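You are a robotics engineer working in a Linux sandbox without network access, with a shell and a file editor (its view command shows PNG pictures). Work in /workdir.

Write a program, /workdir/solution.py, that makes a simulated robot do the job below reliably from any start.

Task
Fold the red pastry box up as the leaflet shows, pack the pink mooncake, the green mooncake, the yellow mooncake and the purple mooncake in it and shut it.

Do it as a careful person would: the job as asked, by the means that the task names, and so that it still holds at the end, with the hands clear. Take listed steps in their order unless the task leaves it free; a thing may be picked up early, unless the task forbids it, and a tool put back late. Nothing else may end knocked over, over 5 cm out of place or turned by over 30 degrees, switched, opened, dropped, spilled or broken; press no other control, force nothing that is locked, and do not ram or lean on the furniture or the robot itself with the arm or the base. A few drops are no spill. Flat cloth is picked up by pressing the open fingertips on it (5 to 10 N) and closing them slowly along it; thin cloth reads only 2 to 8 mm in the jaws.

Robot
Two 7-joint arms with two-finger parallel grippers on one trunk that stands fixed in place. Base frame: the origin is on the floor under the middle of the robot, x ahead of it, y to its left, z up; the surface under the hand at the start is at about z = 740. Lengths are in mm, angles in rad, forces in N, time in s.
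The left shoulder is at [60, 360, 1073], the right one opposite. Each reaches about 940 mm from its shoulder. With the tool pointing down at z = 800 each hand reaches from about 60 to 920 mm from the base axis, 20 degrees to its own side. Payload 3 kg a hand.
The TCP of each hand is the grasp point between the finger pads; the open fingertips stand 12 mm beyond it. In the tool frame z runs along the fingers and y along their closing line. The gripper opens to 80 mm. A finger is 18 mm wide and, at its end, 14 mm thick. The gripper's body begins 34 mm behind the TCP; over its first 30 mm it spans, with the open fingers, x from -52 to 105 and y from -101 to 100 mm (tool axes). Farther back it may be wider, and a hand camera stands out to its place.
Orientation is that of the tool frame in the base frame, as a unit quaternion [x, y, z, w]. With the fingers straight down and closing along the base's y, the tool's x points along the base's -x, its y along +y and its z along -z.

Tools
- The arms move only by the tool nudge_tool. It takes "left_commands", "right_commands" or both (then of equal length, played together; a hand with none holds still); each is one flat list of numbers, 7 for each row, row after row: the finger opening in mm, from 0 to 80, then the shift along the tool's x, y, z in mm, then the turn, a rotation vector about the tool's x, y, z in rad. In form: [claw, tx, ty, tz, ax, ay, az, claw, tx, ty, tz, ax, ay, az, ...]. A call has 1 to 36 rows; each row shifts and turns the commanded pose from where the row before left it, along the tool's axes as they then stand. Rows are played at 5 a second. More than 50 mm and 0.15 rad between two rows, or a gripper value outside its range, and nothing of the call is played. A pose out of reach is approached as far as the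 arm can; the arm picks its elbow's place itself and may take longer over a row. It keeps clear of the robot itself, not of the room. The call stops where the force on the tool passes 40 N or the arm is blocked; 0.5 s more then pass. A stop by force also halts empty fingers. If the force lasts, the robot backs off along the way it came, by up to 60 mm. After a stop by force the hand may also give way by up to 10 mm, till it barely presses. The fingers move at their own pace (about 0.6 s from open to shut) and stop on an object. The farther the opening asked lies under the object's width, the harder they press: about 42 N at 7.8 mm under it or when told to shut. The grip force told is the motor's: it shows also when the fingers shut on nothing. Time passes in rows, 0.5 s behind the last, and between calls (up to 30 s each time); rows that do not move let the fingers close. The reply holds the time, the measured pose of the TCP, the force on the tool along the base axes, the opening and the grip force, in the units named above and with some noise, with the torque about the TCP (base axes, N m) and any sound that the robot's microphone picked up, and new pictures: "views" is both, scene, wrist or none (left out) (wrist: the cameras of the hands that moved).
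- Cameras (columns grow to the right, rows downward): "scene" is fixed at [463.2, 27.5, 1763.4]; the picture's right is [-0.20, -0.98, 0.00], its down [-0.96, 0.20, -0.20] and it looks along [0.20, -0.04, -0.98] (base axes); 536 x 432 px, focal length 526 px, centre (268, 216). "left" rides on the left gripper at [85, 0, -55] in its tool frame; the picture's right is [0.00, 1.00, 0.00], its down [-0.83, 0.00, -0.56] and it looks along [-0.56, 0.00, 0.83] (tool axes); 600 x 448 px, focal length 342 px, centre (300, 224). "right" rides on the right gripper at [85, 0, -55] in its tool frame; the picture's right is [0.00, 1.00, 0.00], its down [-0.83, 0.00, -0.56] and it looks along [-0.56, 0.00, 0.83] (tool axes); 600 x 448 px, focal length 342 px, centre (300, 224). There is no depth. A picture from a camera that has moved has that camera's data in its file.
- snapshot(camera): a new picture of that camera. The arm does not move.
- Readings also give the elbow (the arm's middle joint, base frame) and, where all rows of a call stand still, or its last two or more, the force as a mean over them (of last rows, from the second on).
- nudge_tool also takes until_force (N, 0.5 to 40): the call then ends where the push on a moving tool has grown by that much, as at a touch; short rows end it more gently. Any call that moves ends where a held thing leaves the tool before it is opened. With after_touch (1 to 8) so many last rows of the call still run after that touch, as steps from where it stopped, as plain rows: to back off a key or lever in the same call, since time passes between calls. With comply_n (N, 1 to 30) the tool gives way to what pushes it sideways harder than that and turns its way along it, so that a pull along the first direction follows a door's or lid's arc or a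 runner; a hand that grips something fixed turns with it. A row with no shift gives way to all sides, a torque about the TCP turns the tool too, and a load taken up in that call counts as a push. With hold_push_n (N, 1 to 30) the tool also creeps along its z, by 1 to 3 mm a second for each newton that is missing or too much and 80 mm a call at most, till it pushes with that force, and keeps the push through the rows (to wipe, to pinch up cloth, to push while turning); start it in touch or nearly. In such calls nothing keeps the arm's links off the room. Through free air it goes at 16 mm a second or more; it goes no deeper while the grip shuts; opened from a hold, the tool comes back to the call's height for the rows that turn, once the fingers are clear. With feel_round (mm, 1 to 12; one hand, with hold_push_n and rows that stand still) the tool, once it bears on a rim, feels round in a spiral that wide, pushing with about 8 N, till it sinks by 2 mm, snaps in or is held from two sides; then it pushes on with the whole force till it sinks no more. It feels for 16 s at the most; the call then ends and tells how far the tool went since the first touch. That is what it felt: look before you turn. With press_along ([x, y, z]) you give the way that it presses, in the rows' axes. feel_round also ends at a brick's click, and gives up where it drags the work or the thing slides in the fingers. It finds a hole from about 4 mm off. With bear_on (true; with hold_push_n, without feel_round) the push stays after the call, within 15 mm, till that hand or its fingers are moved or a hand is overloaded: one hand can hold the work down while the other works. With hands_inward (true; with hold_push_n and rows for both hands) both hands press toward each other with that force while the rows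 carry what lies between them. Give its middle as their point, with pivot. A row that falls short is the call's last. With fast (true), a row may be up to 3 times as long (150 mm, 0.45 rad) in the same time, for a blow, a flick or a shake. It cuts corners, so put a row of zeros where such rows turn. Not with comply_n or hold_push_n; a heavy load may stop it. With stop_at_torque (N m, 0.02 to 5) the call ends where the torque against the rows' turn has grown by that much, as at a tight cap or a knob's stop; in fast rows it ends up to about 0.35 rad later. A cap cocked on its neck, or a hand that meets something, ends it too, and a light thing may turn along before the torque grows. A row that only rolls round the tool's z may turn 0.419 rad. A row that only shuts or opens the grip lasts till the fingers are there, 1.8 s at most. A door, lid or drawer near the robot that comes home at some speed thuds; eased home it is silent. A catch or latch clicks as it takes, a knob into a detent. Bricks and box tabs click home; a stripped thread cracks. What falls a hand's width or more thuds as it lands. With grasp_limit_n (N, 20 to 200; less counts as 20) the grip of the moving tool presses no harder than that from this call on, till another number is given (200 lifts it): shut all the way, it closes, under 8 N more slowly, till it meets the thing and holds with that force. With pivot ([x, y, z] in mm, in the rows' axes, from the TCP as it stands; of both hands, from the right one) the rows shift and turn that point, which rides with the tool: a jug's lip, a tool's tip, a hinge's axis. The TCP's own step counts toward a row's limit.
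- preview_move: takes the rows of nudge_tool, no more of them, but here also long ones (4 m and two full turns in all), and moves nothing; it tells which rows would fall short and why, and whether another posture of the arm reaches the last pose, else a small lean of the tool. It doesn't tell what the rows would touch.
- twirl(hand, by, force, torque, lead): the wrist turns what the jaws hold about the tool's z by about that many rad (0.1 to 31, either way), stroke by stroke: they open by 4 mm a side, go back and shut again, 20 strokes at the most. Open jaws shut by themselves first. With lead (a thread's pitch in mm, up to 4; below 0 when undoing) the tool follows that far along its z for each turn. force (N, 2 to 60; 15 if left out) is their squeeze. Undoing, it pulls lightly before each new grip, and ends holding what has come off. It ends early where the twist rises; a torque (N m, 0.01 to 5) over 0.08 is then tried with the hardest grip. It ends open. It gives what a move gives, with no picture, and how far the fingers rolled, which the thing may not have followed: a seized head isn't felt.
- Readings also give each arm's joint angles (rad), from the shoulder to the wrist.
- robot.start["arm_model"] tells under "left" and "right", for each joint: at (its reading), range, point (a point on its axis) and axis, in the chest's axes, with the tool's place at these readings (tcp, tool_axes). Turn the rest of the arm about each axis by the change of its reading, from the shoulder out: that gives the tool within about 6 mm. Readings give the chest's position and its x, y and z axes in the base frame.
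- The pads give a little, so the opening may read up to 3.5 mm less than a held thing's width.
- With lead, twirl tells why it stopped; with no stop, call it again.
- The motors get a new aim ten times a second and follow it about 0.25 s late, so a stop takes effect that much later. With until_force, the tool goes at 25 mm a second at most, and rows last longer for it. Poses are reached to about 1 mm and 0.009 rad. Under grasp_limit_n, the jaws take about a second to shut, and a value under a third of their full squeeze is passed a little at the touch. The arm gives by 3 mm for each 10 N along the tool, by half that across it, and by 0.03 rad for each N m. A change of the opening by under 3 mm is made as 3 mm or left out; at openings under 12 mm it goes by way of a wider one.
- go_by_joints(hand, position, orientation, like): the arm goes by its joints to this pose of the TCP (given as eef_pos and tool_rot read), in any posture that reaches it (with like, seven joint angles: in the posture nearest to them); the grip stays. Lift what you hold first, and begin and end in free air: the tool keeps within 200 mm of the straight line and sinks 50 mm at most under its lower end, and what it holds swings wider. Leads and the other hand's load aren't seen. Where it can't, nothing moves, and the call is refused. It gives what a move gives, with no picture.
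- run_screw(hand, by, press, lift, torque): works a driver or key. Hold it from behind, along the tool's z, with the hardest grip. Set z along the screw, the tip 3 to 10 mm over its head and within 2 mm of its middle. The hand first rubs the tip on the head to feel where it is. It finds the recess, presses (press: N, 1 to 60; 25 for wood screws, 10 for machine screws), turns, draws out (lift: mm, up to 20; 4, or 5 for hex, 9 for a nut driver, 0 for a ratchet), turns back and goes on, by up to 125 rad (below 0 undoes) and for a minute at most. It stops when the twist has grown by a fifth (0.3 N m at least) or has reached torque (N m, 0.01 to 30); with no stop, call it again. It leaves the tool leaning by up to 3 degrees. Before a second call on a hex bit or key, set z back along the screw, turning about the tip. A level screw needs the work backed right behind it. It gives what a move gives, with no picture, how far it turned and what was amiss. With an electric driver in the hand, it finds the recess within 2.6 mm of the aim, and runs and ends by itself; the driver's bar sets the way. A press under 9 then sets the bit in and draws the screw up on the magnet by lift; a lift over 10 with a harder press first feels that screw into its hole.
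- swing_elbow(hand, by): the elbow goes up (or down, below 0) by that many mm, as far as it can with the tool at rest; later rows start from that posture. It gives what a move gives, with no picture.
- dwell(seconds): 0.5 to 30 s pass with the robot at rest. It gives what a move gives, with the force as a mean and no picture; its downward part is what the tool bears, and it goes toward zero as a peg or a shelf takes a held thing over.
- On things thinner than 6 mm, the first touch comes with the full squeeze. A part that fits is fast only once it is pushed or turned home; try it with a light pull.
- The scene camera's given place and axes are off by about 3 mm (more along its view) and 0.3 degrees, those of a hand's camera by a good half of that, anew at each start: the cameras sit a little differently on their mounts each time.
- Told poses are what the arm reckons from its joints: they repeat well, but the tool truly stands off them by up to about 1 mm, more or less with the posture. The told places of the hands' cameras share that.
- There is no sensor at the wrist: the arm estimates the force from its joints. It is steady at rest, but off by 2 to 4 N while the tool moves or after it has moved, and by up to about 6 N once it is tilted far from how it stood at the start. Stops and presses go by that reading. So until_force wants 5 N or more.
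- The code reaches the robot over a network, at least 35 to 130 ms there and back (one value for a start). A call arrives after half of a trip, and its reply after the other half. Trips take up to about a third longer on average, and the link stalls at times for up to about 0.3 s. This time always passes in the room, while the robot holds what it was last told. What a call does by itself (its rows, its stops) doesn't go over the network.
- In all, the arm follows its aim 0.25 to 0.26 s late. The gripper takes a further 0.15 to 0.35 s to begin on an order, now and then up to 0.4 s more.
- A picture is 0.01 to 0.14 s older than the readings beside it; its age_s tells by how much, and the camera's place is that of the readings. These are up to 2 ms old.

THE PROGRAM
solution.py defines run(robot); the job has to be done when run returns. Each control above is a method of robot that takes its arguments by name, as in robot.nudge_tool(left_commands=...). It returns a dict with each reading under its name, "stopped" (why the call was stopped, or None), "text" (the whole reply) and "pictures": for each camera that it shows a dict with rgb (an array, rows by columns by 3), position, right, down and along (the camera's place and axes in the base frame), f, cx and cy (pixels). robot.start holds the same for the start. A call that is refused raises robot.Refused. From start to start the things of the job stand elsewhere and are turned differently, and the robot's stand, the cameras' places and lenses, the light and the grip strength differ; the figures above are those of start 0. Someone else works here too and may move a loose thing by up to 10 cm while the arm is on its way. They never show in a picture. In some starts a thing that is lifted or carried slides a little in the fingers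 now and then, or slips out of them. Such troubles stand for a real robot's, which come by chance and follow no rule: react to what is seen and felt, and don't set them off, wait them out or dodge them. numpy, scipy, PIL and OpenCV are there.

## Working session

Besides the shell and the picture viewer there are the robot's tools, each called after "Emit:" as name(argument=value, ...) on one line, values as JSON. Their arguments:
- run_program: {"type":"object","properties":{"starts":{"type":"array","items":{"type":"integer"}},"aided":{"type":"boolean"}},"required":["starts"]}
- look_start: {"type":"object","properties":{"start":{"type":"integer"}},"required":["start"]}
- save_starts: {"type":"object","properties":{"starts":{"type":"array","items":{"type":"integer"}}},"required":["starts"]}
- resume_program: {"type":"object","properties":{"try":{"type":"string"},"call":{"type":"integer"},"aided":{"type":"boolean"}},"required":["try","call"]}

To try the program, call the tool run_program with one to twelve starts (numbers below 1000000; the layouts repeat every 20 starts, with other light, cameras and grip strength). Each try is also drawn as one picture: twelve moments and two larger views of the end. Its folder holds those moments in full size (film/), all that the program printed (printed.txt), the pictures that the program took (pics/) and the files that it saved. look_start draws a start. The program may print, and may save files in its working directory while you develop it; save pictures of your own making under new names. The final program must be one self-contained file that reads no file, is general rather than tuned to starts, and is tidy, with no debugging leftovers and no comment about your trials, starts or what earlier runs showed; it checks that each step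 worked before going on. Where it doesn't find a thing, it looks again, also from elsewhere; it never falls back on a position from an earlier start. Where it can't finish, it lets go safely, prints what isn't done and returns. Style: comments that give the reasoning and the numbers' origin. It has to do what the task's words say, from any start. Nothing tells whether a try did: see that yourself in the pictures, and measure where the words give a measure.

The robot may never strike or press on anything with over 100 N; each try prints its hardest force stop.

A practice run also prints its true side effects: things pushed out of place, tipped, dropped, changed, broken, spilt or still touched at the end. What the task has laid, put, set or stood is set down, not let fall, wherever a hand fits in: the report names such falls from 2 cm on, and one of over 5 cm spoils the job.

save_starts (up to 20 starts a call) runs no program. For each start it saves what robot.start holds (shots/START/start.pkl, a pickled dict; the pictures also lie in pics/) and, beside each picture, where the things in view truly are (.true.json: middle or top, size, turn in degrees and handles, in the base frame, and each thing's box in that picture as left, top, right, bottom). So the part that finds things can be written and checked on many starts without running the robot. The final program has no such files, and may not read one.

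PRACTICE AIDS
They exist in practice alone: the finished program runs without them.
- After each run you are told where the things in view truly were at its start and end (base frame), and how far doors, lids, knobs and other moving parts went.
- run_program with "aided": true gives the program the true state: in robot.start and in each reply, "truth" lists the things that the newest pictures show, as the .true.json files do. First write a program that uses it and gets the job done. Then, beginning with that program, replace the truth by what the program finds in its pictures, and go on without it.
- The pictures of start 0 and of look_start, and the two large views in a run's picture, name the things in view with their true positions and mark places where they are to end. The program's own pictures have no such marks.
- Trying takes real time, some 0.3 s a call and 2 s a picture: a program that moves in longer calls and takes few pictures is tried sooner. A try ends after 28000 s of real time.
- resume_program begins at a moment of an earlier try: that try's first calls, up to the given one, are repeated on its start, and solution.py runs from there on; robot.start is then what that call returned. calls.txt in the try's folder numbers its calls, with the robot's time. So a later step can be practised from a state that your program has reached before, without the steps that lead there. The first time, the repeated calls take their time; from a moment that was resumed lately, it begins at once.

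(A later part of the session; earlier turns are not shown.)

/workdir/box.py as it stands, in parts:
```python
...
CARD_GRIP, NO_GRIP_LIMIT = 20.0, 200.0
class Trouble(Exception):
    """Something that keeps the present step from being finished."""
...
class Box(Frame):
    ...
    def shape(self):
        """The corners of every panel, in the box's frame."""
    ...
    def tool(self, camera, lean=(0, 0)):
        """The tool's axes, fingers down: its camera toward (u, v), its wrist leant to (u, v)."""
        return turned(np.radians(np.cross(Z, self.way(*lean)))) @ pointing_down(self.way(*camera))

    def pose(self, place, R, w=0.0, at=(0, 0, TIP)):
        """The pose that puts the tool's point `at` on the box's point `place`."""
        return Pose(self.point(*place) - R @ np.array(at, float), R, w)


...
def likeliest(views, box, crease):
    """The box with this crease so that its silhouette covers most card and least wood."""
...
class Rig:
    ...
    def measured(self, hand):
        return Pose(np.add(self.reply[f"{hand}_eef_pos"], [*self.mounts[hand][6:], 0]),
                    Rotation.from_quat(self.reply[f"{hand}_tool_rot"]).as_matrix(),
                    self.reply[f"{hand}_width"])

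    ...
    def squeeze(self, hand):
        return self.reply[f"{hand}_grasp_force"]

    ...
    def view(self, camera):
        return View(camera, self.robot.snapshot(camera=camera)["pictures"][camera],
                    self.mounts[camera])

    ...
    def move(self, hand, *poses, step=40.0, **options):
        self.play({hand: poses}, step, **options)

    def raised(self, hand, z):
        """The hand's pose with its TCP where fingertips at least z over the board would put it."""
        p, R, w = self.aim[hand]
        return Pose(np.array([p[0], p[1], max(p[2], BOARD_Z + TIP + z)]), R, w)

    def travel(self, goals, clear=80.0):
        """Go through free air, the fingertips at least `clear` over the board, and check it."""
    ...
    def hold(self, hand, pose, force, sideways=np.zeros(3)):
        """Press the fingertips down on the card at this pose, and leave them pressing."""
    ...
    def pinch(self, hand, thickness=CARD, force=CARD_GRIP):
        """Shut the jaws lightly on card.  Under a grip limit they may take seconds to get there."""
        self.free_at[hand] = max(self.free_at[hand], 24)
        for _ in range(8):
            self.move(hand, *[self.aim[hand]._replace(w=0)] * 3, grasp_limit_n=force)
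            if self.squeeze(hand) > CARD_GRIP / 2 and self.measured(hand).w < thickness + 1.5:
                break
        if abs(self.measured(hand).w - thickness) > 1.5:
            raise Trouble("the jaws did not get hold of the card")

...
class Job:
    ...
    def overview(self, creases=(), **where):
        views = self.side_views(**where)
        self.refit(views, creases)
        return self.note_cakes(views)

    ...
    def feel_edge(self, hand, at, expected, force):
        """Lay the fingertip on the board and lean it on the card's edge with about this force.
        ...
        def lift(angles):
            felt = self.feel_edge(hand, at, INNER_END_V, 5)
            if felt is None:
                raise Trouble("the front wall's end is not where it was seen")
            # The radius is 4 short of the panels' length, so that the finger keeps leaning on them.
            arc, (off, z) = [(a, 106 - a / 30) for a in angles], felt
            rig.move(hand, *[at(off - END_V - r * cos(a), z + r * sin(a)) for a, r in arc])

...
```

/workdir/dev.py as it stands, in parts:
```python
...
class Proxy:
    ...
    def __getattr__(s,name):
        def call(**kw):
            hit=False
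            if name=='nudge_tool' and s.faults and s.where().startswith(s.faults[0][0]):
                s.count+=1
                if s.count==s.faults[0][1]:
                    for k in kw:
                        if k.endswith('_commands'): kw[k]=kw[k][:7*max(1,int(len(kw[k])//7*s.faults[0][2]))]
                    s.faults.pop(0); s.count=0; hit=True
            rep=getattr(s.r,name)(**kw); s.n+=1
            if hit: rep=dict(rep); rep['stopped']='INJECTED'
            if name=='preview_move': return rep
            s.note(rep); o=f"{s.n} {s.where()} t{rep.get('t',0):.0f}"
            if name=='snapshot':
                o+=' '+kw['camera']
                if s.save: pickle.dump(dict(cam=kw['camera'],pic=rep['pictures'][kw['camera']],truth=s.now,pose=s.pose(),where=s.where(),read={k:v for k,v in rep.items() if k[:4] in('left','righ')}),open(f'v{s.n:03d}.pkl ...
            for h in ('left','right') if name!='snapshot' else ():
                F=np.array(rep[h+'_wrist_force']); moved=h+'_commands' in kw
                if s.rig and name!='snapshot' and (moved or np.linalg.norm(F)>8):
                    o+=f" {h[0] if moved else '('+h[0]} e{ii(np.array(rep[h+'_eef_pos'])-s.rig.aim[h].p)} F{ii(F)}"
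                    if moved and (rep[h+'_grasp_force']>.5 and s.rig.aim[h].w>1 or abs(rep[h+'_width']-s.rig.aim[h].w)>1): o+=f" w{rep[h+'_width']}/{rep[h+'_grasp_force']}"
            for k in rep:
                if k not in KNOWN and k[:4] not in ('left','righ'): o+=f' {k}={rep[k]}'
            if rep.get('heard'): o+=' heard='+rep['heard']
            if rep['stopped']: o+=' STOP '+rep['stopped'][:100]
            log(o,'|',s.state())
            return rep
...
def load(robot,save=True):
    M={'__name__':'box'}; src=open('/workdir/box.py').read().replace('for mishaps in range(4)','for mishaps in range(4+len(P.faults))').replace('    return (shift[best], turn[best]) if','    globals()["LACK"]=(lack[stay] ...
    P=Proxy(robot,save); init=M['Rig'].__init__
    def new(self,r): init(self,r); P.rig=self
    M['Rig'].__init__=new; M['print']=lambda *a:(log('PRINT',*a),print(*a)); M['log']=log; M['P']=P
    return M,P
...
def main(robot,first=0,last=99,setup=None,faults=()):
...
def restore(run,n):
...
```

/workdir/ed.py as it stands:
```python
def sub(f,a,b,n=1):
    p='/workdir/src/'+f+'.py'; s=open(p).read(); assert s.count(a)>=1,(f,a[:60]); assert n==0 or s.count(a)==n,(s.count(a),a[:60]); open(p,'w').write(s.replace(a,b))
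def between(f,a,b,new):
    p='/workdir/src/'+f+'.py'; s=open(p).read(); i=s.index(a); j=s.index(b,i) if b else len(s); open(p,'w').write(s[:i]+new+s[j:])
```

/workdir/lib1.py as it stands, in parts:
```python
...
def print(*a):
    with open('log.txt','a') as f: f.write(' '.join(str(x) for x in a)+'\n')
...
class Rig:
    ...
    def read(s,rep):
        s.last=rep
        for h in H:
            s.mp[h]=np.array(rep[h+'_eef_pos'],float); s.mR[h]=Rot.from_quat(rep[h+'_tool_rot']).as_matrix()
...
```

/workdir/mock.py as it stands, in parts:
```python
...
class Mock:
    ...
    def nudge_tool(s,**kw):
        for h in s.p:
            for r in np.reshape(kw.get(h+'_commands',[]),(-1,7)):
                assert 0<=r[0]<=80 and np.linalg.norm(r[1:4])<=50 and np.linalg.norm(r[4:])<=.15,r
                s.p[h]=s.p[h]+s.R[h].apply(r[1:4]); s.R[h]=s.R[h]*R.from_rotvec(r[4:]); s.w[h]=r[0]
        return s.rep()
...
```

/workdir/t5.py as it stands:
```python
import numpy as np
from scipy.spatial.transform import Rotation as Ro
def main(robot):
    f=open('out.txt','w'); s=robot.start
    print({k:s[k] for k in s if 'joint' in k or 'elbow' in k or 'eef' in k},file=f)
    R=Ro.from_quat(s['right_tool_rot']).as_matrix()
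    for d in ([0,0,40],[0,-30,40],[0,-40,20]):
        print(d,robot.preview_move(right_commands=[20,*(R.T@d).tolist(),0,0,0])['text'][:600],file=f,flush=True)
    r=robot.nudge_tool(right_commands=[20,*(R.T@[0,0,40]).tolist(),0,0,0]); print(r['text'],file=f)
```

```bash
cd /workdir && W=150 ./st 094 5 200 | grep -v "| $" | sed 's/(. e[^F]*F[^ ]* //; s/ t[0-9]* / /; s/\(pi\|gr\|ye\|pu\)=[^ ]*//g'
```

```text
/workdir/runs/094_start120
STEP 5 the front wall call 121
122 travel<side_views:655 l e1,1,1 F-1,0,1 r e0,0,0 F-2,-2,0 | rFE=82 lFE=82 lBE=83 lS=85 box=607,-57,750,1,t0  
FIT moved 2.0 err -0.1,-0.6,0.2 
PLAN None lack 0.0 []
125 travel<front_wall:655 l e-2,0,-2 F1,1,0 r e-1,0,0 F0,0,-1 | rBE=81 rS=87
126 pinch<front_wall:678 l e0,0,0 F1,1,0 w2.9/20.2 | rS=90 box=605,-57,751,1,t0
127 front_wall:1161 l e1,0,3 F-2,1,5 w2.9/20.5 | box=607,-57,750,1,t0
FIT moved 2.5 err -2.3,0.7,0.3 
133 feel_edge<lift_front_wall:1015 r e0,-1,1 F-2,-5,-1 | box=609,-55,750,1,t0
135 lift<lift_front_wall:1198 r e0,-3,0 F-2,-8,1 | IW=2 WT=2 FW=3 box=609,-53,750,1,t0
136 lift_front_wall<front_wall:1206 r e0,0,1 F-1,0,-2 | box=609,-56,750,1,t0
143 lift<lift_front_wall:1198 r e0,-25,-13 F-2,-3,1 STOP INJECTED | IW=9 WT=10 FW=50 rFE=87
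PRINT the front wall: INJECTED
145 withdraw<let_go:696 r e-1,-1,1 F-1,0,-2 | IW=0 WT=0 FW=22 rFE=83
147 withdraw<let_go:694 l e-1,-2,-3 F1,0,-2 | rS=87
FIT moved 2.6 err -0.8,-0.7,-0.1 front wall 22(21) wall top 0(0) inner wall 0(0)
FIT moved 0.7 err 0.0,-0.8,-0.1 
PLAN None lack 0.0 []
160 pinch<front_wall:678 l e0,0,0 F2,2,0 w2.9/22.7 | rS=90
FIT moved 3.3 err -2.1,0.4,0.5 
164 lift<lift_front_wall:1198 r e0,-1,0 F1,-3,-2 | IW=6 WT=7 FW=68 rFE=88 lFE=86
166 lift_front_wall<front_wall:1214 r e0,-1,1 F0,-5,3 STOP INJECTED | IW=11 WT=70 FW=91 rFE=95 lFE=98 box=608,-54,750,0,t0
PRINT the front wall: INJECTED
167 withdraw<let_go:694 r e-1,1,0 F1,-3,2 | rFE=93
168 withdraw<let_go:696 r e0,1,-1 F0,-1,-2 | IW=1 WT=36 FW=49 rFE=87 lFE=83
170 withdraw<let_go:694 l e-1,-2,-4 F-1,2,0 | rFE=85 rS=87
171 withdraw<let_go:696 l e-1,-1,-4 F1,0,-2 | rBE=78
FIT moved 2.5 err -0.7,-0.6,-0.1 front wall 50(48) wall top 38(36) inner wall 5(1)
FIT moved 1.4 err 0.1,0.7,0.3 
PLAN None lack 0.0 []
183 pinch<front_wall:678 l e0,0,0 F1,1,0 w2.9/23.2 | rS=89
FIT moved 4.0 err -2.5,-1.7,-0.2 
186 travel<lift_front_wall:655 r e0,-1,0 F-2,-2,2 | IW=4 WT=51 FW=31 box=610,-55,750,1,t0
187 lift<lift_front_wall:1198 r e0,0,0 F0,-1,0 | IW=1 WT=36 FW=37
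189 lift_front_wall<front_wall:1214 r e0,1,0 F1,-1,-1 | WT=28
190 front_wall:1177 r e-1,1,0 F0,-1,0 STOP INJECTED | FW=22 rFE=83
PRINT the front wall: INJECTED
192 withdraw<let_go:696 r e0,-1,0 F0,1,-2 | FW=27
194 withdraw<let_go:694 l e-1,0,-4 F0,2,1 | FW=35 rS=87
195 withdraw<let_go:696 l e0,0,-4 F0,3,-1 | rBE=74
FIT moved 4.0 err -0.7,-0.8,0.0 front wall 52(35) wall top 0(29) inner wall 0(-0)
FIT moved 1.0 err 0.3,-0.9,0.3 
PLAN None lack 0.0 []
207 pinch<front_wall:678 l e0,0,0 F0,1,0 w2.9/19.4 | rFE=86 rS=90
FIT moved 3.4 err -2.7,-0.2,-0.5 
210 travel<lift_front_wall:655 r e-1,0,0 F0,-1,0 | box=610,-53,750,1,t0
211 lift<lift_front_wall:1198 r e0,0,0 F-1,-2,-2 | WT=36 FW=54
213 lift_front_wall<front_wall:1214 r e0,-2,0 F0,-4,1 | IW=11 WT=73 FW=90 rFE=90 lFE=100
214 front_wall:1177 r e-1,1,1 F0,0,2 | IW=47 WT=98 lFE=90 lS=90
215 front_wall:1178 r e0,0,1 F0,3,3 w16.8/20.2 | IW=92 WT=77 box=611,-55,750,1,t0
216 pinch<front_wall:678 r e0,-2,1 F-2,-1,4 w9.3/23.2 | IW=109 WT=71
217 unpinch<front_wall:686 l e0,1,0 F2,2,-2 w2.9/20.0 STOP INJECTED | box=611,-53,751,1,t0
PRINT the front wall: INJECTED
FIT moved 4.8 err 0.2,-0.7,0.1 front wall 91(90) wall top 90(70) inner wall 90(109)
FIT moved 0.5 err 0.2,-0.1,0.2 
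PLAN None lack 0.0 []
234 pinch<front_wall:678 l e0,0,0 F0,1,0 w2.9/23.1 | box=613,-53,750,1,t0
FIT moved 1.9 err 0.4,0.6,0.1 
239 front_wall:1178 r e0,-1,0 F0,-1,1 w12.5/1.7 | IW=106
240 pinch<front_wall:678 r e0,-2,0 F0,-4,1 w9.3/22.8 | IW=110
241 unpinch<front_wall:686 l e0,1,0 F0,2,2 w2.9/22.5 | box=614,-51,751,0,t0
247 bear_down<seat_tabs:1234 r e1,0,10 F-7,-3,21 w9.3/23.0 | IW=108
248 bear_down<seat_tabs:1234 r e1,0,11 F-7,-3,23 w9.3/23.2 | IW=106 WT=75
249 bear_down<seat_tabs:1234 r e1,0,12 F-7,-2,25 w9.3/22.8 heard=click, click | IW=100 WT=80
256 bear_down<seat_tabs:1234 r e1,1,7 F-5,0,13 | IW=96 WT=84
257 bear_down<seat_tabs:1234 r e1,2,8 F-6,0,15 | IW=90 WT=89
FIT moved 1.5 err 0.4,-0.6,-0.0 front wall 91(90) wall top 90(90) inner wall 90(90)
```

```bash
cd /workdir && cat > e2.py <<'EOF'
from ed import *
between('e_job','''        def lift(angles, felt):''','''        if likeliest([rig.view(hand)]''','''        def lift(angles):
            felt = self.feel_edge(hand, at, INNER_END_V, 5)
            if felt is None:
                raise Trouble("the front wall's end is not where it was seen")
            # The radius is 4 short of the panels' length, so that the finger keeps leaning on them.
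            arc, (off, z) = [(a, 106 - a / 30) for a in angles], felt
            rig.move(hand, *[at(off - END_V - r * cos(a), z + r * sin(a)) for a, r in arc])

        _, end_v, end_z = self.box.shape()["inner wall"][0]
        if end_z < 24:
            # The finger takes the flat end along by friction alone and can lose it.  A first lift
            # leaves the end some 10 off the board, which gives the second one a sure hold.
            # More than 5 N would curl the three panels up instead of lifting them as one.
            lift([*range(2, 31, 2), *[30] * 10, 22, 14, 6])
            rig.move(hand, at(INNER_END_V - 10, 10))
            lift(range(2, 73, 2))
        else:
            # An end that stands open is met from outside, 14 below it.
            r, now = np.hypot(END_V + end_v, end_z) - 14, np.degrees(np.arctan2(end_z, -END_V - end_v))
            arc = [(-END_V - r * cos(a), r * sin(a)) for a in np.linspace(min(now, 72) - 8, 72, 20)]
            rig.travel({hand: at(min(end_v, arc[0][0]) - 35, arc[0][1])}, clear=130)
            rig.move(hand, *[at(*place) for place in arc], step=8)
''')
EOF
python3 e2.py && ./mk && cat > solution.py <<'EOF'
import sys; sys.path.insert(0,'/workdir'); import dev
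def run(robot): dev.main(robot,5,6,setup=dev.restore('092_start120',121),faults=[('lift<',2,.8),('lift_front_wall',2,1),('front_wall:',2,1),('front_wall:',3,.34)])
EOF
```

```text
(no output)
```

Emit:
resume_program(try="092_start120", call=121, aided=true)

```text
start 120: the program ran to its end; ended at 571 s after 155 calls; force stops 0; side effects: none; picture: runs/095_start120/film.png
truly, at the start (base frame, mm): red pastry box middle [637.0, -46.0, 750.0], turned -17.0 degrees; pink mooncake middle [537.0, 374.0, 760.0], turned -48.0 degrees; red pastry box inside top [637.0, -44.0, 752.0], turned -17.0 degrees; green mooncake middle [658.0, -292.0, 760.0], turned 19.0 degrees; yellow mooncake middle [760.0, 357.0, 760.0], turned -165.0 degrees; purple mooncake middle [766.0, -270.0, 760.0], turned 64.0 degrees; red pastry box inner wall middle [588.0, -206.0, 750.0], turned to 0.0 degrees (shut 90.0, open 0.0); red pastry box wall top middle [597.0, -178.0, 750.0], turned to -0.0 degrees (shut 90.0, open 0.0); red pastry box front wall middle [605.0, -149.0, 750.0], turned to -0.0 degrees (shut 90.0, open 0.0); red pastry box left front ear middle [507.0, -119.0, 750.0], turned to -0.0 degrees (shut 90.0, open 0.0); red pastry box right front ear middle [704.0, -178.0, 750.0], turned to -0.0 degrees (shut 90.0, open 0.0); red pastry box left lid wing middle [610.0, 187.0, 750.0], turned to 0.0 degrees (shut 90.0, open 0.0); red pastry box lid middle [698.0, 157.0, 750.0], turned to 0.0 degrees (shut 90.0, open 0.0); red pastry box lid flap middle [726.0, 251.0, 750.0], turned to 0.0 degrees (shut 90.0, open 0.0); red pastry box left back ear middle [569.0, 87.0, 750.0], turned to 0.0 degrees (shut 90.0, open 0.0); red pastry box left side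 middle [538.0, -16.0, 750.0], turned to -0.0 degrees (shut 90.0, open 0.0)
truly, at the end (base frame, mm): red pastry box middle [604.0, -54.0, 751.0], turned 2.0 degrees; pink mooncake middle [538.0, 374.0, 760.0], turned -47.0 degrees; red pastry box inside top [603.0, -53.0, 752.0], turned 2.0 degrees; green mooncake middle [658.0, -292.0, 760.0], turned 19.0 degrees; yellow mooncake middle [760.0, 357.0, 760.0], turned -165.0 degrees; purple mooncake middle [767.0, -270.0, 760.0], turned 64.0 degrees; red pastry box wall top middle [607.0, -133.0, 804.0], turned to 89.3 degrees (shut 90.0, open 0.0); red pastry box front wall middle [607.0, -136.0, 777.0], turned to 89.5 degrees (shut 90.0, open 0.0); red pastry box inner wall middle [607.0, -129.0, 777.0], turned to 90.0 degrees (shut 90.0, open 0.0); red pastry box left front ear middle [560.0, -135.0, 777.0], turned to 89.6 degrees (shut 90.0, open 0.0); red pastry box right front ear middle [654.0, -131.0, 777.0], turned to 89.6 degrees (shut 90.0, open 0.0); red pastry box lid flap middle [590.0, 255.0, 751.0], turned to 0.0 degrees (shut 90.0, open 0.0); red pastry box left side middle [527.0, -58.0, 777.0], turned to 89.9 degrees (shut 90.0, open 0.0); red pastry box lid middle [594.0, 157.0, 750.0], turned to 0.0 degrees (shut 90.0, open 0.0); red pastry box left lid wing middle [502.0, 156.0, 751.0], turned to 0.1 degrees (shut 90.0, open 0.0); red pastry box right side middle [680.0, -51.0, 777.0], turned to 90.2 degrees (shut 90.0, open 0.0)
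truly, parts that move: red pastry box inner wall turns from 90 (shut) to 0 (open) degrees: 0 at the start, 0 to 109.4 on the way, 90 at the end; red pastry box wall top turns from 90 (shut) to 0 (open) degrees: -0 at the start, -0.1 to 97.4 on the way, 89.3 at the end; red pastry box front wall turns from 90 (shut) to 0 (open) degrees: -0 at the start, -0 to 90.7 on the way, 89.5 at the end; red pastry box left front ear turns from 90 (shut) to 0 (open) degrees: -0 at the start, -0 to 97.9 on the way, 89.6 at the end; red pastry box right front ear turns from 90 (shut) to 0 (open) degrees: -0 at the start, -0 to 94.8 on the way, 89.6 at the end; red pastry box left lid wing turns from 90 (shut) to 0 (open) degrees: 0 at the start, 0 to 0.1 on the way, 0.1 at the end; red pastry box lid turns from 90 (shut) to 0 (open) degrees: 0 at the start, 0 to 0 on the way, 0 at the end; red pastry box lid flap turns from 90 (shut) to 0 (open) degrees: 0 at the start, 0 to 0 on the way, 0 at the end
the front wall: INJECTED
the front wall: INJECTED
the front wall: INJECTED
the front wall: INJECTED
```

```bash
cd /workdir && W=150 ./st 095 5 200 | grep -v "| $" | sed 's/(. e[^F]*F[^ ]* //; s/ t[0-9]* / /; s/\(pi\|gr\|ye\|pu\)=[^ ]*//g' | tail -n +12
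```

```text
PRINT the front wall: INJECTED
144 withdraw<let_go:696 r e-1,0,0 F0,0,-2 | IW=0 WT=0 FW=22 rFE=83
146 withdraw<let_go:694 l e-1,-2,-4 F2,3,-2 | rS=87
FIT moved 2.2 err -0.9,-0.7,-0.1 front wall 22(22) wall top 0(0) inner wall 0(0)
FIT moved 0.9 err 0.0,-0.7,0.1 
PLAN None lack 0.0 []
159 pinch<front_wall:678 l e0,0,0 F0,2,0 w2.9/23.3 | rS=90 box=607,-56,751,1,t0
160 front_wall:1161 l e1,0,5 F0,2,7 w2.9/23.2 | box=609,-57,751,1,t0
FIT moved 2.3 err -2.4,0.5,0.8 
163 lift_front_wall<front_wall:1214 r e0,0,0 F0,-2,-2 | IW=6 WT=7 FW=68 rFE=88 lFE=86 lS=83 box=609,-54,750,1,t0
165 lift_front_wall<front_wall:1218 r e0,0,1 F1,-4,2 STOP INJECTED | IW=11 WT=72 FW=91 rFE=95 lFE=98 lS=86
PRINT the front wall: INJECTED
166 withdraw<let_go:694 r e0,0,-1 F0,-4,1 | rFE=90
167 withdraw<let_go:696 r e0,0,-1 F-1,-1,-2 | IW=1 WT=37 FW=49 rFE=87 lFE=84
169 withdraw<let_go:694 l e-1,-1,-4 F3,2,2 | rFE=85 rS=87 box=609,-56,750,1,t0
170 withdraw<let_go:696 l e-1,-1,-4 F2,1,-1 | rBE=79
FIT moved 2.4 err -0.9,-1.0,0.0 front wall 50(48) wall top 38(37) inner wall 5(1)
FIT moved 1.2 err 0.1,-0.2,0.1 
PLAN None lack 0.0 []
182 pinch<front_wall:678 l e0,0,0 F0,3,1 w2.9/23.0 | rFE=87 rBE=76 rS=90 box=611,-54,750,1,t0
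FIT moved 1.5 err -2.8,-0.8,-0.4 
185 travel<lift_front_wall:655 r e-1,0,0 F0,-2,0 | box=611,-56,751,2,t0
186 lift_front_wall<front_wall:1214 r e0,0,-1 F0,-3,-2 | FW=56
188 lift_front_wall<front_wall:1218 r e0,0,0 F0,-4,1 | IW=10 WT=74 FW=90 rFE=90 lFE=98
189 front_wall:1177 r e0,2,1 F0,0,4 STOP INJECTED | IW=46 WT=97 lFE=91 lS=90
PRINT the front wall: INJECTED
190 withdraw<let_go:694 r e0,-1,-1 F-1,0,1 | IW=26 WT=75 FW=74 lFE=89
191 withdraw<let_go:696 r e0,-1,-1 F1,0,-1 | IW=21 WT=52 FW=52 rFE=87 lFE=87
193 withdraw<let_go:694 l e-1,0,-4 F1,3,-2 | rFE=85 rS=87
194 withdraw<let_go:696 l e-1,0,-4 F0,0,-2 | box=612,-54,750,2,t0
FIT moved 3.2 err -0.1,-0.9,0.1 front wall 52(50) wall top 52(51) inner wall 15(21)
FIT moved 0.5 err 0.4,-0.9,-0.0 
PLAN None lack 0.10625019342482034 [14]
206 pinch<front_wall:678 l e0,0,0 F0,3,1 w2.9/19.9 | rFE=87 rS=90
FIT moved 1.9 err 0.2,-1.5,0.3 
210 lift_front_wall<front_wall:1214 r e-1,0,0 F-1,0,-2 | box=614,-56,750,2,t0
212 lift_front_wall<front_wall:1218 r e0,0,0 F1,-2,0 | IW=25 WT=69 FW=82 rFE=89 lFE=89 lS=88
213 front_wall:1177 r e0,1,1 F0,1,3 w40.3/1.2 | IW=47 WT=97 FW=88
214 front_wall:1178 r e-1,6,0 F-3,-2,-1 w26.1/3.7 STOP INJECTED | IW=61
PRINT the front wall: INJECTED
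215 withdraw<let_go:694 r e0,1,0 F-1,-1,0 | IW=36 WT=69 FW=69
216 withdraw<let_go:696 r e0,1,1 F0,-1,-1 | IW=30 WT=54 FW=51 lFE=87
218 withdraw<let_go:694 l e-1,0,-5 F2,1,0 | rFE=85 rS=87
219 withdraw<let_go:696 l e-1,-1,-5 F2,2,-1 | rBE=74
FIT moved 2.0 err 0.3,-1.1,0.1 front wall 52(51) wall top 52(54) inner wall 40(30)
FIT moved 0.5 err 0.6,-0.7,0.2 
PLAN -12,0,-1deg lack 5.369206749524835 [14]
232 make_room<front_wall:966 r e0,0,0 F0,0,1 w2.9/22.5 | box=602,-55,750,2,t0
FIT moved 1.0 err 0.3,-0.6,0.3 
PLAN None lack 0.0 []
240 pinch<front_wall:678 l e0,0,0 F1,0,0 w2.9/22.5 | rFE=87 rS=90
FIT moved 0.7 err -0.5,-1.3,0.1 
244 right_front_wall<front_wall:1229 r e0,-1,0 F-4,-2,-1 w76.0/1.6 | FW=85 rFE=89 lFE=89
245 right_front_wall<front_wall:1230 r e0,0,0 F-1,-1,1 w40.0/0.6 | IW=39 WT=76
246 front_wall:1177 r e0,-1,0 F-1,-1,2 | IW=54 WT=94 FW=88
247 front_wall:1178 r e0,1,1 F-1,3,1 w18.3/17.1 | IW=87 WT=80 box=603,-57,751,3,t0
248 pinch<front_wall:678 r e0,1,1 F-1,3,2 w17.4/15.9 | IW=90 WT=78
249 pinch<front_wall:678 r e0,-2,1 F-2,-2,4 w9.3/21.5 | IW=109 WT=71
250 unpinch<front_wall:686 l e1,1,0 F1,1,1 w2.9/22.9 | box=604,-55,751,2,t0
255 bear_down<seat_tabs:1238 r e0,0,9 F-7,-4,20 w9.3/21.6 | IW=106 WT=74
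256 bear_down<seat_tabs:1238 r e0,0,10 F-8,-4,22 w9.3/21.2 | IW=102 WT=78
257 bear_down<seat_tabs:1238 r e0,0,11 F-10,-4,25 w9.3/22.1 heard=click, click | IW=100 WT=80
264 bear_down<seat_tabs:1238 r e0,1,6 F-3,-1,13 | IW=97 FW=90
265 bear_down<seat_tabs:1238 r e0,1,7 F-4,-1,15 | IW=94 WT=86
266 bear_down<seat_tabs:1238 r e0,1,8 F-6,-1,17 | IW=90 WT=89
FIT moved 1.6 err -0.2,-0.9,0.2 front wall 91(90) wall top 90(89) inner wall 90(90)
DONE
```

```bash
cd /workdir && grep -E "^ ?(240|247|248|249|253)[ :]" runs/095_start120/calls.txt | cut -c1-300; grep -n "grasp_limit_n" box.py; grep -h "pinch<" runs/092_*/log.txt | grep -v unpinch | grep -o " w[0-9.]*/[0-9.]*" | awk -F'[w/]' '{k=($2<5?"thin":($2<10?"wall":"mid")); n[k]++; s[k]+=$3; if($3>m[k])m[k]=$3} END{for(k in n)print k,n[k],s[k]/n[k],m[k]}'
```

```text
240 520.2 s nudge_tool
247 537.0 s nudge_tool
248 538.2 s nudge_tool
249 540.1 s nudge_tool
253 545.0 s nudge_tool
655:        self.play(paths, step=30, grasp_limit_n=NO_GRIP_LIMIT)
678:            self.move(hand, *[self.aim[hand]._replace(w=0)] * 3, grasp_limit_n=force)
wall 15 18.8133 20.8
mid 13 16.9538 19.3
thin 43 21.1465 24.3
```

```bash
cd /workdir && cat > solution.py <<'EOF'
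import sys; sys.path.insert(0,'/workdir'); import dev, numpy as np
def run(robot):
    M,P=dev.load(robot); job=M['Job'](P); dev.restore('092_start120',121)(M,P,job); rig=job.rig
    job.overview(); b=job.box; h=b.rear
    rig.travel({h:b.pose((76.5,20,30),b.tool((0,1)),30)},clear=100)
    def go(w,**k):
        rig.move(h,*[rig.aim[h]._replace(w=w)]*6,**k); print(w,k,rig.measured(h).w,rig.squeeze(h))
    go(0); go(20); go(0,grasp_limit_n=20); go(0,grasp_limit_n=30); go(0,grasp_limit_n=200); go(20); go(0,grasp_limit_n=30); go(0); go(20,grasp_limit_n=200); go(1); go(20)
    rig.move(h,rig.raised(h,100))
EOF
```

```text
(no output)
```

Emit:
resume_program(try="092_start120", call=121)

```text
start 120: the program ran to its end; ended at 306 s after 16 calls; force stops 0; side effects: none; picture: runs/096_start120/film.png
truly, at the start (base frame, mm): red pastry box middle [637.0, -46.0, 750.0], turned -17.0 degrees; pink mooncake middle [537.0, 374.0, 760.0], turned -48.0 degrees; red pastry box inside top [637.0, -44.0, 752.0], turned -17.0 degrees; green mooncake middle [658.0, -292.0, 760.0], turned 19.0 degrees; yellow mooncake middle [760.0, 357.0, 760.0], turned -165.0 degrees; purple mooncake middle [766.0, -270.0, 760.0], turned 64.0 degrees; red pastry box inner wall middle [588.0, -206.0, 750.0], turned to 0.0 degrees (shut 90.0, open 0.0); red pastry box wall top middle [597.0, -178.0, 750.0], turned to -0.0 degrees (shut 90.0, open 0.0); red pastry box front wall middle [605.0, -149.0, 750.0], turned to -0.0 degrees (shut 90.0, open 0.0); red pastry box left front ear middle [507.0, -119.0, 750.0], turned to -0.0 degrees (shut 90.0, open 0.0); red pastry box right front ear middle [704.0, -178.0, 750.0], turned to -0.0 degrees (shut 90.0,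 open 0.0); red pastry box left lid wing middle [610.0, 187.0, 750.0], turned to 0.0 degrees (shut 90.0, open 0.0); red pastry box lid middle [698.0, 157.0, 750.0], turned to 0.0 degrees (shut 90.0, open 0.0); red pastry box lid flap middle [726.0, 251.0, 750.0], turned to 0.0 degrees (shut 90.0, open 0.0); red pastry box left back ear middle [569.0, 87.0, 750.0], turned to 0.0 degrees (shut 90.0, open 0.0); red pastry box left side middle [538.0, -16.0, 750.0], turned to -0.0 degrees (shut 90.0, open 0.0)
truly, at the end (base frame, mm): red pastry box middle [607.0, -58.0, 750.0], turned 1.0 degrees; pink mooncake middle [537.0, 374.0, 760.0], turned -47.0 degrees; red pastry box inside top [607.0, -56.0, 752.0], turned 1.0 degrees; green mooncake middle [658.0, -292.0, 760.0], turned 19.0 degrees; yellow mooncake middle [760.0, 357.0, 760.0], turned -165.0 degrees; purple mooncake middle [766.0, -270.0, 760.0], turned 64.0 degrees; red pastry box right side middle [685.0, -56.0, 777.0], turned to 87.4 degrees (shut 90.0, open 0.0); red pastry box right back ear middle [653.0, 26.0, 778.0], turned to 82.8 degrees (shut 90.0, open 0.0); maple pastry board middle [653.0, 8.0, 744.0], turned -88.0 degrees; red pastry box right front ear middle [658.0, -138.0, 778.0], turned to 82.2 degrees (shut 90.0, open 0.0); red pastry box back wall middle [604.0, 51.0, 750.0], turned to -0.0 degrees (shut 90.0, open 0.0); red pastry box left back ear middle [555.0, 23.0, 780.0], turned to 82.8 degrees (shut 90.0, open 0.0); red pastry box left side middle [528.0, -60.0, 777.0], turned to 84.8 degrees (shut 90.0, open 0.0); red pastry box left front ear middle [559.0, -141.0, 780.0], turned to 81.7 degrees (shut 90.0, open 0.0); red pastry box front wall middle [610.0, -166.0, 751.0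], turned to 0.0 degrees (shut 90.0, open 0.0); red pastry box wall top middle [610.0, -196.0, 751.0], turned to -0.1 degrees (shut 90.0, open 0.0)
truly, parts that move: red pastry box inner wall turns from 90 (shut) to 0 (open) degrees: 0 at the start, 0 to 0.1 on the way, 0.1 at the end; red pastry box wall top turns from 90 (shut) to 0 (open) degrees: -0 at the start, -0.1 to -0 on the way, -0.1 at the end; red pastry box front wall turns from 90 (shut) to 0 (open) degrees: -0 at the start, -0 to 0.1 on the way, 0 at the end; red pastry box left front ear turns from 90 (shut) to 0 (open) degrees: -0 at the start, -0 to 81.7 on the way, 81.7 at the end; red pastry box right front ear turns from 90 (shut) to 0 (open) degrees: -0 at the start, -0 to 82.2 on the way, 82.2 at the end; red pastry box left lid wing turns from 90 (shut) to 0 (open) degrees: 0 at the start, 0 to 0.1 on the way, 0.1 at the end; red pastry box lid turns from 90 (shut) to 0 (open) degrees: 0 at the start, 0 to 0 on the way, 0 at the end; red pastry box lid flap turns from 90 (shut) to 0 (open) degrees: 0 at the start, 0 to 0 on the way, 0 at the end
0 {} 2.9 22.9
20 {} 20.0 0.0
0 {'grasp_limit_n': 20} 2.9 22.9
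0 {'grasp_limit_n': 30} 2.9 23.2
0 {'grasp_limit_n': 200} 2.9 22.8
20 {} 20.0 0.0
0 {'grasp_limit_n': 30} 2.9 23.0
0 {} 2.9 23.2
20 {'grasp_limit_n': 200} 20.0 0.0
1 {} 2.9 22.9
20 {} 20.0 0.1
```

```bash
cd /workdir && cat > e3.py <<'EOF'
from ed import *
sub('c_rig','''        """Shut the jaws lightly on card.  Under a grip limit they may take seconds to get there."""
        self.free_at[hand] = max(self.free_at[hand], 24)
        for _ in range(8):
            self.move(hand, *[self.aim[hand]._replace(w=0)] * 3, grasp_limit_n=force)
            if self.squeeze(hand) > CARD_GRIP / 2 and self.measured(hand).w < thickness + 1.5:
''','''        """Shut the jaws lightly on card.  A crease that resists them gives way over some seconds."""
        self.free_at[hand] = max(self.free_at[hand], 24)
        for _ in range(20):
            self.move(hand, *[self.aim[hand]._replace(w=0)] * 3, grasp_limit_n=force)
            if self.squeeze(hand) > 5 and self.measured(hand).w < thickness + 1.5:
''')
EOF
python3 e3.py && ./mk && python3 - <<'EOF'
s=open('dev.py').read()
s=s.replace("""            if hit: rep=dict(rep); rep['stopped']='INJECTED'
""","""            if hit:
                from scipy.spatial.transform import Rotation as Ro
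                cm={}
                for h in ('left','right'):
                    a=s.rig.aim[h]; d=[0,0,0] if h+'_commands' in kw else a.R.T@(np.add(rep[h+'_eef_pos'],[*s.rig.mounts[h][6:],0])-a.p)
                    cm[h+'_commands']=[float(kw[h+'_commands'][-7] if h+'_commands' in kw else a.w),*map(float,d),0,0,0]
                rep=dict(s.r.nudge_tool(**cm)); s.n+=1; rep['stopped']='INJECTED'
""")
open('dev.py','w').write(s)
EOF
cat > solution.py <<'EOF'
import sys; sys.path.insert(0,'/workdir'); import dev
def run(robot): dev.main(robot,faults=[('prise',1,.6),('crease',2,.3),('crease',6,.3),('ears',2,.4),('set_back_ears',1,.8),('prise',1,.9),('crease',2,.3),('crease',8,.5),('pick',2,.5),('set_down',2,.5),('back_wall',2,.5)])
EOF
```

```text
(no output)
```

Emit:
run_program(starts=[141,153], aided=true)

```text
start 141: the program ran to its end; ended at 1068 s after 573 calls; force stops 0; side effects: none; picture: runs/097_start141/film.png
truly, at the start (base frame, mm): red pastry box middle [600.0, 194.0, 750.0], turned 180.0 degrees; pink mooncake middle [524.0, 447.0, 760.0], turned -27.0 degrees; red pastry box inside top [600.0, 192.0, 752.0], turned 180.0 degrees; green mooncake middle [560.0, -279.0, 760.0], turned 144.0 degrees; yellow mooncake middle [780.0, 358.0, 756.0], turned 86.0 degrees; purple mooncake middle [707.0, -256.0, 760.0], turned 60.0 degrees; red pastry box lid flap middle [600.0, -116.0, 750.0], turned to 0.0 degrees (shut 90.0, open 0.0); red pastry box right front ear middle [498.0, 301.0, 750.0], turned to -0.0 degrees (shut 90.0, open 0.0); red pastry box inner wall middle [601.0, 361.0, 750.0], turned to 0.0 degrees (shut 90.0, open 0.0); red pastry box wall top middle [601.0, 332.0, 750.0], turned to -0.0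 degrees (shut 90.0, open 0.0); red pastry box front wall middle [601.0, 302.0, 750.0], turned to -0.0 degrees (shut 90.0, open 0.0); red pastry box lid middle [600.0, -18.0, 750.0], turned to 0.0 degrees (shut 90.0, open 0.0); red pastry box right lid wing middle [508.0, -21.0, 750.0], turned to 0.0 degrees (shut 90.0, open 0.0); red pastry box right side middle [497.0, 194.0, 750.0], turned to -0.0 degrees (shut 90.0, open 0.0); red pastry box left lid wing middle [693.0, -21.0, 750.0], turned to 0.0 degrees (shut 90.0, open 0.0); red pastry box left front ear middle [704.0, 301.0, 750.0], turned to -0.0 degrees (shut 90.0, open 0.0)
truly, at the end (base frame, mm): red pastry box middle [594.0, 201.0, 750.0], turned 175.0 degrees; pink mooncake middle [524.0, 447.0, 760.0], turned -27.0 degrees; red pastry box inside top [594.0, 199.0, 752.0], turned 175.0 degrees; yellow mooncake middle [783.0, 358.0, 756.0], turned 85.0 degrees; purple mooncake middle [707.0, -257.0, 760.0], turned 60.0 degrees; red pastry box lid flap middle [566.0, -108.0, 750.0], turned to -0.0 degrees (shut 90.0, open 0.0); red pastry box left lid wing middle [667.0, -21.0, 751.0], turned to 0.2 degrees (shut 90.0, open 0.0); red pastry box right lid wing middle [507.0, -7.0, 771.0], turned to 100.0 degrees (shut 90.0, open 0.0); red pastry box left back ear middle [634.0, 120.0, 776.0], turned to 93.2 degrees (shut 90.0, open 0.0); red pastry box lid middle [575.0, -10.0, 750.0], turned to 0.0 degrees (shut 90.0, open 0.0); maple pastry board middle [601.0, 100.0, 744.0], turned -90.0 degrees; red pastry box back wall middle [584.0, 93.0, 750.0], turned to -0.0 degrees (shut 90.0, open 0.0); red pastry box left side middle [670.0, 194.0, 777.0], turned to 91.4 degrees (shut 90.0, open 0.0);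 pastry box leaflet middle [920.0, 81.0, 873.0], turned -102.0 degrees; red pastry box right back ear middle [540.0, 130.0, 777.0], turned to 95.3 degrees (shut 90.0, open 0.0); red pastry box right side middle [518.0, 207.0, 777.0], turned to 90.7 degrees (shut 90.0, open 0.0)
truly, parts that move: red pastry box lid flap turns from 90 (shut) to 0 (open) degrees: 0 at the start, -0.1 to 3.9 on the way, -0 at the end; red pastry box right front ear turns from 90 (shut) to 0 (open) degrees: -0 at the start, -69.8 to 136.7 on the way, 89.6 at the end; red pastry box inner wall turns from 90 (shut) to 0 (open) degrees: 0 at the start, 0 to 109.8 on the way, 90 at the end; red pastry box wall top turns from 90 (shut) to 0 (open) degrees: -0 at the start, -0.1 to 97.8 on the way, 89.2 at the end; red pastry box front wall turns from 90 (shut) to 0 (open) degrees: -0 at the start, -0.3 to 90.6 on the way, 89.5 at the end; red pastry box lid turns from 90 (shut) to 0 (open) degrees: 0 at the start, -3 to 13.6 on the way, 0 at the end; red pastry box right lid wing turns from 90 (shut) to 0 (open) degrees: 0 at the start, 0 to 168.9 on the way, 100 at the end; red pastry box right side turns from 90 (shut) to 0 (open) degrees: -0 at the start, -0 to 160.3 on the way, 90.7 at the end
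the near side wall: INJECTED
the near side wall: INJECTED
the far side wall: INJECTED
the front ears: INJECTED
setting the back ears: INJECTED
the near lid wing: INJECTED
the near lid wing: INJECTED
the far lid wing: the left hand did not get where it was sent
the far lid wing: the left hand did not get where it was sent
the far lid wing: the left hand did not get where it was sent
the far lid wing: the left hand did not get where it was sent
the far lid wing: the left hand did not get where it was sent
the far lid wing: the left hand did not get where it was sent
the far lid wing: the left hand did not get where it was sent
the far lid wing: the left hand did not get where it was sent

start 153: the program ran to its end; ended at 1323 s after 768 calls; force stops 0; side effects: none; picture: runs/097_start153/film.png
truly, at the start (base frame, mm): red pastry box middle [511.0, 96.0, 750.0], turned 169.0 degrees; pink mooncake middle [395.0, 320.0, 760.0], turned -162.0 degrees; red pastry box inside top [511.0, 95.0, 752.0], turned 169.0 degrees; green mooncake middle [409.0, -340.0, 760.0], turned 13.0 degrees; yellow mooncake middle [662.0, 328.0, 757.0], turned -18.0 degrees; purple mooncake middle [638.0, -425.0, 760.0], turned -75.0 degrees; red pastry box inner wall middle [544.0, 261.0, 750.0], turned to 0.0 degrees (shut 90.0, open 0.0); red pastry box wall top middle [538.0, 232.0, 750.0], turned to 0.0 degrees (shut 90.0, open 0.0); red pastry box front wall middle [532.0, 202.0, 750.0], turned to -0.0 degrees (shut 90.0, open 0.0); red pastry box right front ear middle [431.0, 222.0, 750.0], turned to -0.0 degrees (shut 90.0, open 0.0); red pastry box left lid wing middle [559.0, -132.0, 750.0], turned to 0.0 degrees (shut 90.0, open 0.0); pastry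 box leaflet middle [845.0, -65.0, 873.0], turned -77.0 degrees; red pastry box left front ear middle [633.0, 181.0, 750.0], turned to -0.0 degrees (shut 90.0, open 0.0); red pastry box right side middle [410.0, 117.0, 750.0], turned to -0.0 degrees (shut 90.0, open 0.0); red pastry box left back ear middle [591.0, -30.0, 750.0], turned to 0.0 degrees (shut 90.0, open 0.0); red pastry box lid middle [469.0, -111.0, 750.0], turned to 0.0 degrees (shut 90.0, open 0.0)
truly, at the end (base frame, mm): red pastry box wall top middle [470.0, 146.0, 804.0], turned to 90.3 degrees (shut 90.0, open 0.0); red pastry box front wall middle [469.0, 149.0, 777.0], turned to 89.5 degrees (shut 90.0, open 0.0); red pastry box inner wall middle [470.0, 142.0, 777.0], turned to 88.9 degrees (shut 90.0, open 0.0); red pastry box lid flap middle [471.0, 137.0, 776.0], turned to 85.7 degrees (shut 90.0, open 0.0); red pastry box lid middle [488.0, 62.0, 801.0], turned to 94.1 degrees (shut 90.0, open 0.0); red pastry box right lid wing middle [417.0, 49.0, 780.0], turned to 90.7 degrees (shut 90.0, open 0.0); red pastry box right side middle [412.0, 53.0, 777.0], turned to 90.1 degrees (shut 90.0, open 0.0); red pastry box left lid wing middle [555.0, 79.0, 780.0], turned to 96.5 degrees (shut 90.0, open 0.0); red pastry box left side middle [560.0, 85.0, 777.0], turned to 91.3 degrees (shut 90.0, open 0.0); red pastry box back wall middle [504.0, -12.0, 777.0], turned to 87.8 degrees (shut 90.0, open 0.0); maple pastry board middle [503.0, -51.0, 744.0], turned -88.0 degrees; pastry box leaflet middle [845.0, -65.0, 873.0], turned -77.0 degrees
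truly, parts that move: red pastry box inner wall turns from 90 (shut) to 0 (open) degrees: 0 at the start, 0 to 110.5 on the way, 88.9 at the end; red pastry box wall top turns from 90 (shut) to 0 (open) degrees: 0 at the start, -0.1 to 97.8 on the way, 90.3 at the end; red pastry box front wall turns from 90 (shut) to 0 (open) degrees: -0 at the start, -0.4 to 90.6 on the way, 89.5 at the end; red pastry box right front ear turns from 90 (shut) to 0 (open) degrees: -0 at the start, -69.4 to 138.9 on the way, 89.6 at the end; red pastry box left lid wing turns from 90 (shut) to 0 (open) degrees: 0 at the start, 0 to 164.6 on the way, 96.5 at the end; red pastry box left front ear turns from 90 (shut) to 0 (open) degrees: -0 at the start, -14.1 to 142.2 on the way, 89.6 at the end; red pastry box right side turns from 90 (shut) to 0 (open) degrees: -0 at the start, -0 to 160.1 on the way, 90.1 at the end; red pastry box left back ear turns from 90 (shut) to 0 (open) degrees: 0 at the start, -35.7 to 160.1 on the way, 90.7 at the end
the near side wall: INJECTED
the near side wall: INJECTED
the far side wall: INJECTED
the front ears: INJECTED
setting the back ears: INJECTED
the near lid wing: INJECTED
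the near lid wing: INJECTED
the far lid wing: INJECTED
packing the pink mooncake: INJECTED
packing the pink mooncake: INJECTED
the back wall: INJECTED
```

```bash
cd /workdir && for d in runs/097_*; do echo $d; grep -E "STEP|FIT.*\(|PRINT|STOP|FAIL|DONE" $d/log.txt | sed 's/(. e[^F]*F[^ ]* //; s/ t[0-9]* / /; s/\(pi\|gr\|ye\|pu\)=[^ ]*//g; s/FIT moved//' | grep -v "PRINT.*INJECTED" | cut -c1-130; done
```

```text
runs/097_start141
STEP 0 looking the table over call 0
STEP 1 the near side wall call 10
26 prise<side_panel:1025 l e-10,1,-16 F0,0,-1 STOP INJECTED | box=611,191,750,178,t0
 10.5 err 0.5,0.4,0.0 near wall 1(1)
57 crease<side_panel:1037 l e-12,0,24 F-2,-1,2 STOP INJECTED | rS=127 box=616,191,750,177,t0
 38.6 err 1.0,0.2,-0.0 near wall 72(73)
 2.5 err 1.1,0.1,0.1 near wall 92(92) near front ear -35(-33) near back ear -33(-33)
STEP 2 the far side wall call 86
117 crease<side_panel:1039 l e-68,0,-46 F0,0,1 STOP INJECTED | lBE=-11 lS=136
 24.5 err 0.7,0.5,-0.0 far wall 86(87)
STEP 3 the front ears call 129
 1.1 err 0.1,0.1,-0.0 far front ear -12(-10) near front ear -35(-33)
141 ears:1123 l e-13,65,0 F0,1,0 w3.6/1.8 STOP INJECTED | lFE=46
146 withdraw<let_go:696 r e0,-1,-32 F-1,0,-1 stopped in row 3 (left hand)=the held thing left the tool; the commanded pose is now 
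 17.3 err 0.6,0.2,0.1 near front ear -34(-33) far front ear 7(22)
 0.7 err 0.0,0.8,0.1 far front ear 9(22) near front ear -35(-33)
167 ears:1125 l e8,-14,0 F1,-1,-2 w3.7/0.2 stopped in row 7 (left hand)=the held thing left the tool; the commanded pose is now th
 1.7 err 0.2,-0.5,0.1 far front ear 85(81)
 11.2 err 0.1,0.5,0.0 near front ear 79(78)
STEP 4 the back ears call 182
 2.0 err -0.5,-0.2,0.2 far back ear -12(-11) near back ear -35(-33)
 1.2 err 0.2,-0.2,0.1 far back ear 81(81)
 0.1 err 1.0,0.2,0.1 near back ear 80(82)
STEP 5 the front wall call 209
 0.3 err -1.2,-0.4,0.4 front wall 90(90) wall top 90(89) inner wall 90(90)
STEP 6 setting the back ears call 262
282 set_back_ears:1276 r e3,-4,0 F3,0,0 w25.8/0.6 STOP INJECTED | rBE=152
STEP 7 the near lid wing call 308
332 prise<side_panel:1025 l e-2,0,-3 F0,1,-2 STOP INJECTED | rW=10 box=589,180,750,184,t0
 24.3 err -0.4,0.1,0.1 near wing 9(10)
362 crease<side_panel:1037 l e-7,-1,15 F-1,0,3 STOP INJECTED | rW=138
 15.8 err -0.3,-0.2,0.4 near wing 80(81)
 1.0 err -0.0,-0.1,0.2 near wing 101(100)
STEP 8 the far lid wing call 401
PRINT the far lid wing: the left hand did not get where it was sent
 0.3 err -0.2,0.5,0.4 far wing -1(0)
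PRINT the far lid wing: the left hand did not get where it was sent
 0.5 err -0.2,0.8,0.4 far wing -1(0)
PRINT the far lid wing: the left hand did not get where it was sent
 0.2 err -0.2,0.8,0.5 far wing -1(0)
PRINT the far lid wing: the left hand did not get where it was sent
 0.6 err -0.3,0.6,0.3 far wing -1(0)
PRINT the far lid wing: the left hand did not get where it was sent
 0.2 err -0.1,0.9,0.2 far wing -1(0)
PRINT the far lid wing: the left hand did not get where it was sent
 0.5 err -0.1,0.5,0.4 far wing -1(0)
PRINT the far lid wing: the left hand did not get where it was sent
 0.1 err 0.1,0.7,0.5 far wing -1(0)
PRINT the far lid wing: the left hand did not get where it was sent
FAILED the far lid wing
runs/097_start153
STEP 0 looking the table over call 0
STEP 1 the near side wall call 10
26 prise<side_panel:1025 l e-11,2,-15 F-1,2,-1 STOP INJECTED | rS=3 box=519,93,751,167,t0
 8.8 err -1.0,-0.6,-0.0 near wall 3(3)
57 crease<side_panel:1037 l e-13,2,25 F-3,1,3 STOP INJECTED | rS=126
 35.8 err -0.5,-0.4,-0.1 near wall 72(73)
 0.9 err -0.6,-0.5,-0.1 near wall 92(92) near front ear -34(-33) near back ear -21(-33)
STEP 2 the far side wall call 86
117 crease<side_panel:1039 l e-69,-3,-46 F0,2,1 STOP INJECTED | lBE=-14 lS=138
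 31.2 err -0.7,-0.4,0.0 far wall 88(88)
STEP 3 the front ears call 129
 0.8 err -1.1,-0.8,-0.0 far front ear -16(-14) near front ear -35(-33)
141 ears:1123 l e-9,66,0 F0,2,1 w4.0/0.7 STOP INJECTED | lFE=43
145 withdraw<let_go:694 r e1,0,0 F-2,1,1 stopped in row 5 (left hand)=the held thing left the tool; the commanded pose is now the 
 21.1 err -0.9,-0.2,0.0 near front ear -33(-33) far front ear 7(20)
 0.9 err -2.0,0.1,0.2 far front ear 7(20) near front ear -35(-33)
167 ears:1125 l e6,-18,1 F0,1,0 w3.6/0.0 stopped in row 6 (left hand)=the held thing left the tool; the commanded pose is now the 
 1.3 err -0.4,-0.9,0.1 far front ear 84(81)
 9.3 err -0.9,2.5,-0.0 near front ear 81(79)
STEP 4 the back ears call 182
 0.2 err -0.7,-0.6,0.1 far back ear -16(-14) near back ear -37(-33)
 0.2 err -0.6,-0.7,0.0 far back ear 82(82)
 0.5 err -0.1,-0.6,-0.0 near back ear 80(82)
STEP 5 the front wall call 209
 1.6 err -2.5,-0.9,0.3 front wall 90(90) wall top 90(89) inner wall 90(90)
STEP 6 setting the back ears call 268
279 set_back_ears:1276 r e5,-3,0 F0,-1,-1 w26.1/0.8 STOP INJECTED | rBE=149
STEP 7 the near lid wing call 305
330 prise<side_panel:1025 l e-2,-1,-3 F-2,0,-2 STOP INJECTED | rW=10 box=477,63,750,186,t0
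 29.3 err -2.3,-0.5,0.3 near wing 9(10)
361 crease<side_panel:1037 l e-6,-2,16 F-1,-1,5 STOP INJECTED | rW=134
 15.0 err -2.2,-1.3,0.4 near wing 80(79)
 0.4 err -2.1,-2.4,0.6 near wing 98(98)
STEP 8 the far lid wing call 391
412 crease<side_panel:1039 l e-25,-6,-43 F-1,1,-1 STOP INJECTED | lW=97
 4.4 err -2.1,-1.2,0.4 far wing 96(97)
STEP 9 the lid's flap call 424
 0.8 err -0.1,-1.1,0.0 flap 73(73)
STEP 10 placing the box for packing call 449
STEP 11 packing the pink mooncake call 452
495 pick<pack:1379 l e-1,1,-24 F-1,1,0 w44.6/4.4 STOP INJECTED | 
506 set_down<pack:1423 l e0,0,6 F-1,1,1 w44.6/3.6 STOP INJECTED | 
STEP 12 packing the green mooncake call 521
STEP 13 packing the yellow mooncake call 575
STEP 14 packing the purple mooncake call 627
STEP 15 the back wall call 693
 0.3 err 0.2,-0.9,0.2 back wall -0(0) lid 0(-0)
702 back_wall:1501 r e11,-52,-43 F0,0,-3 w3.0/19.3 STOP INJECTED | LID=-3 BW=24 box=488,67,751,192,t0
 3.9 err -2.9,-1.6,0.4 back wall 2(3) lid 0(-2)
 2.5 err -0.4,-1.0,0.4 back wall 1(3) lid 0(-2)
 0.3 err -0.1,-1.2,0.0 back wall 14(16) lid 0(-2)
STEP 16 shutting the lid call 732
 2.1 err -2.0,-1.5,0.2 lid 92(94)
DONE
```

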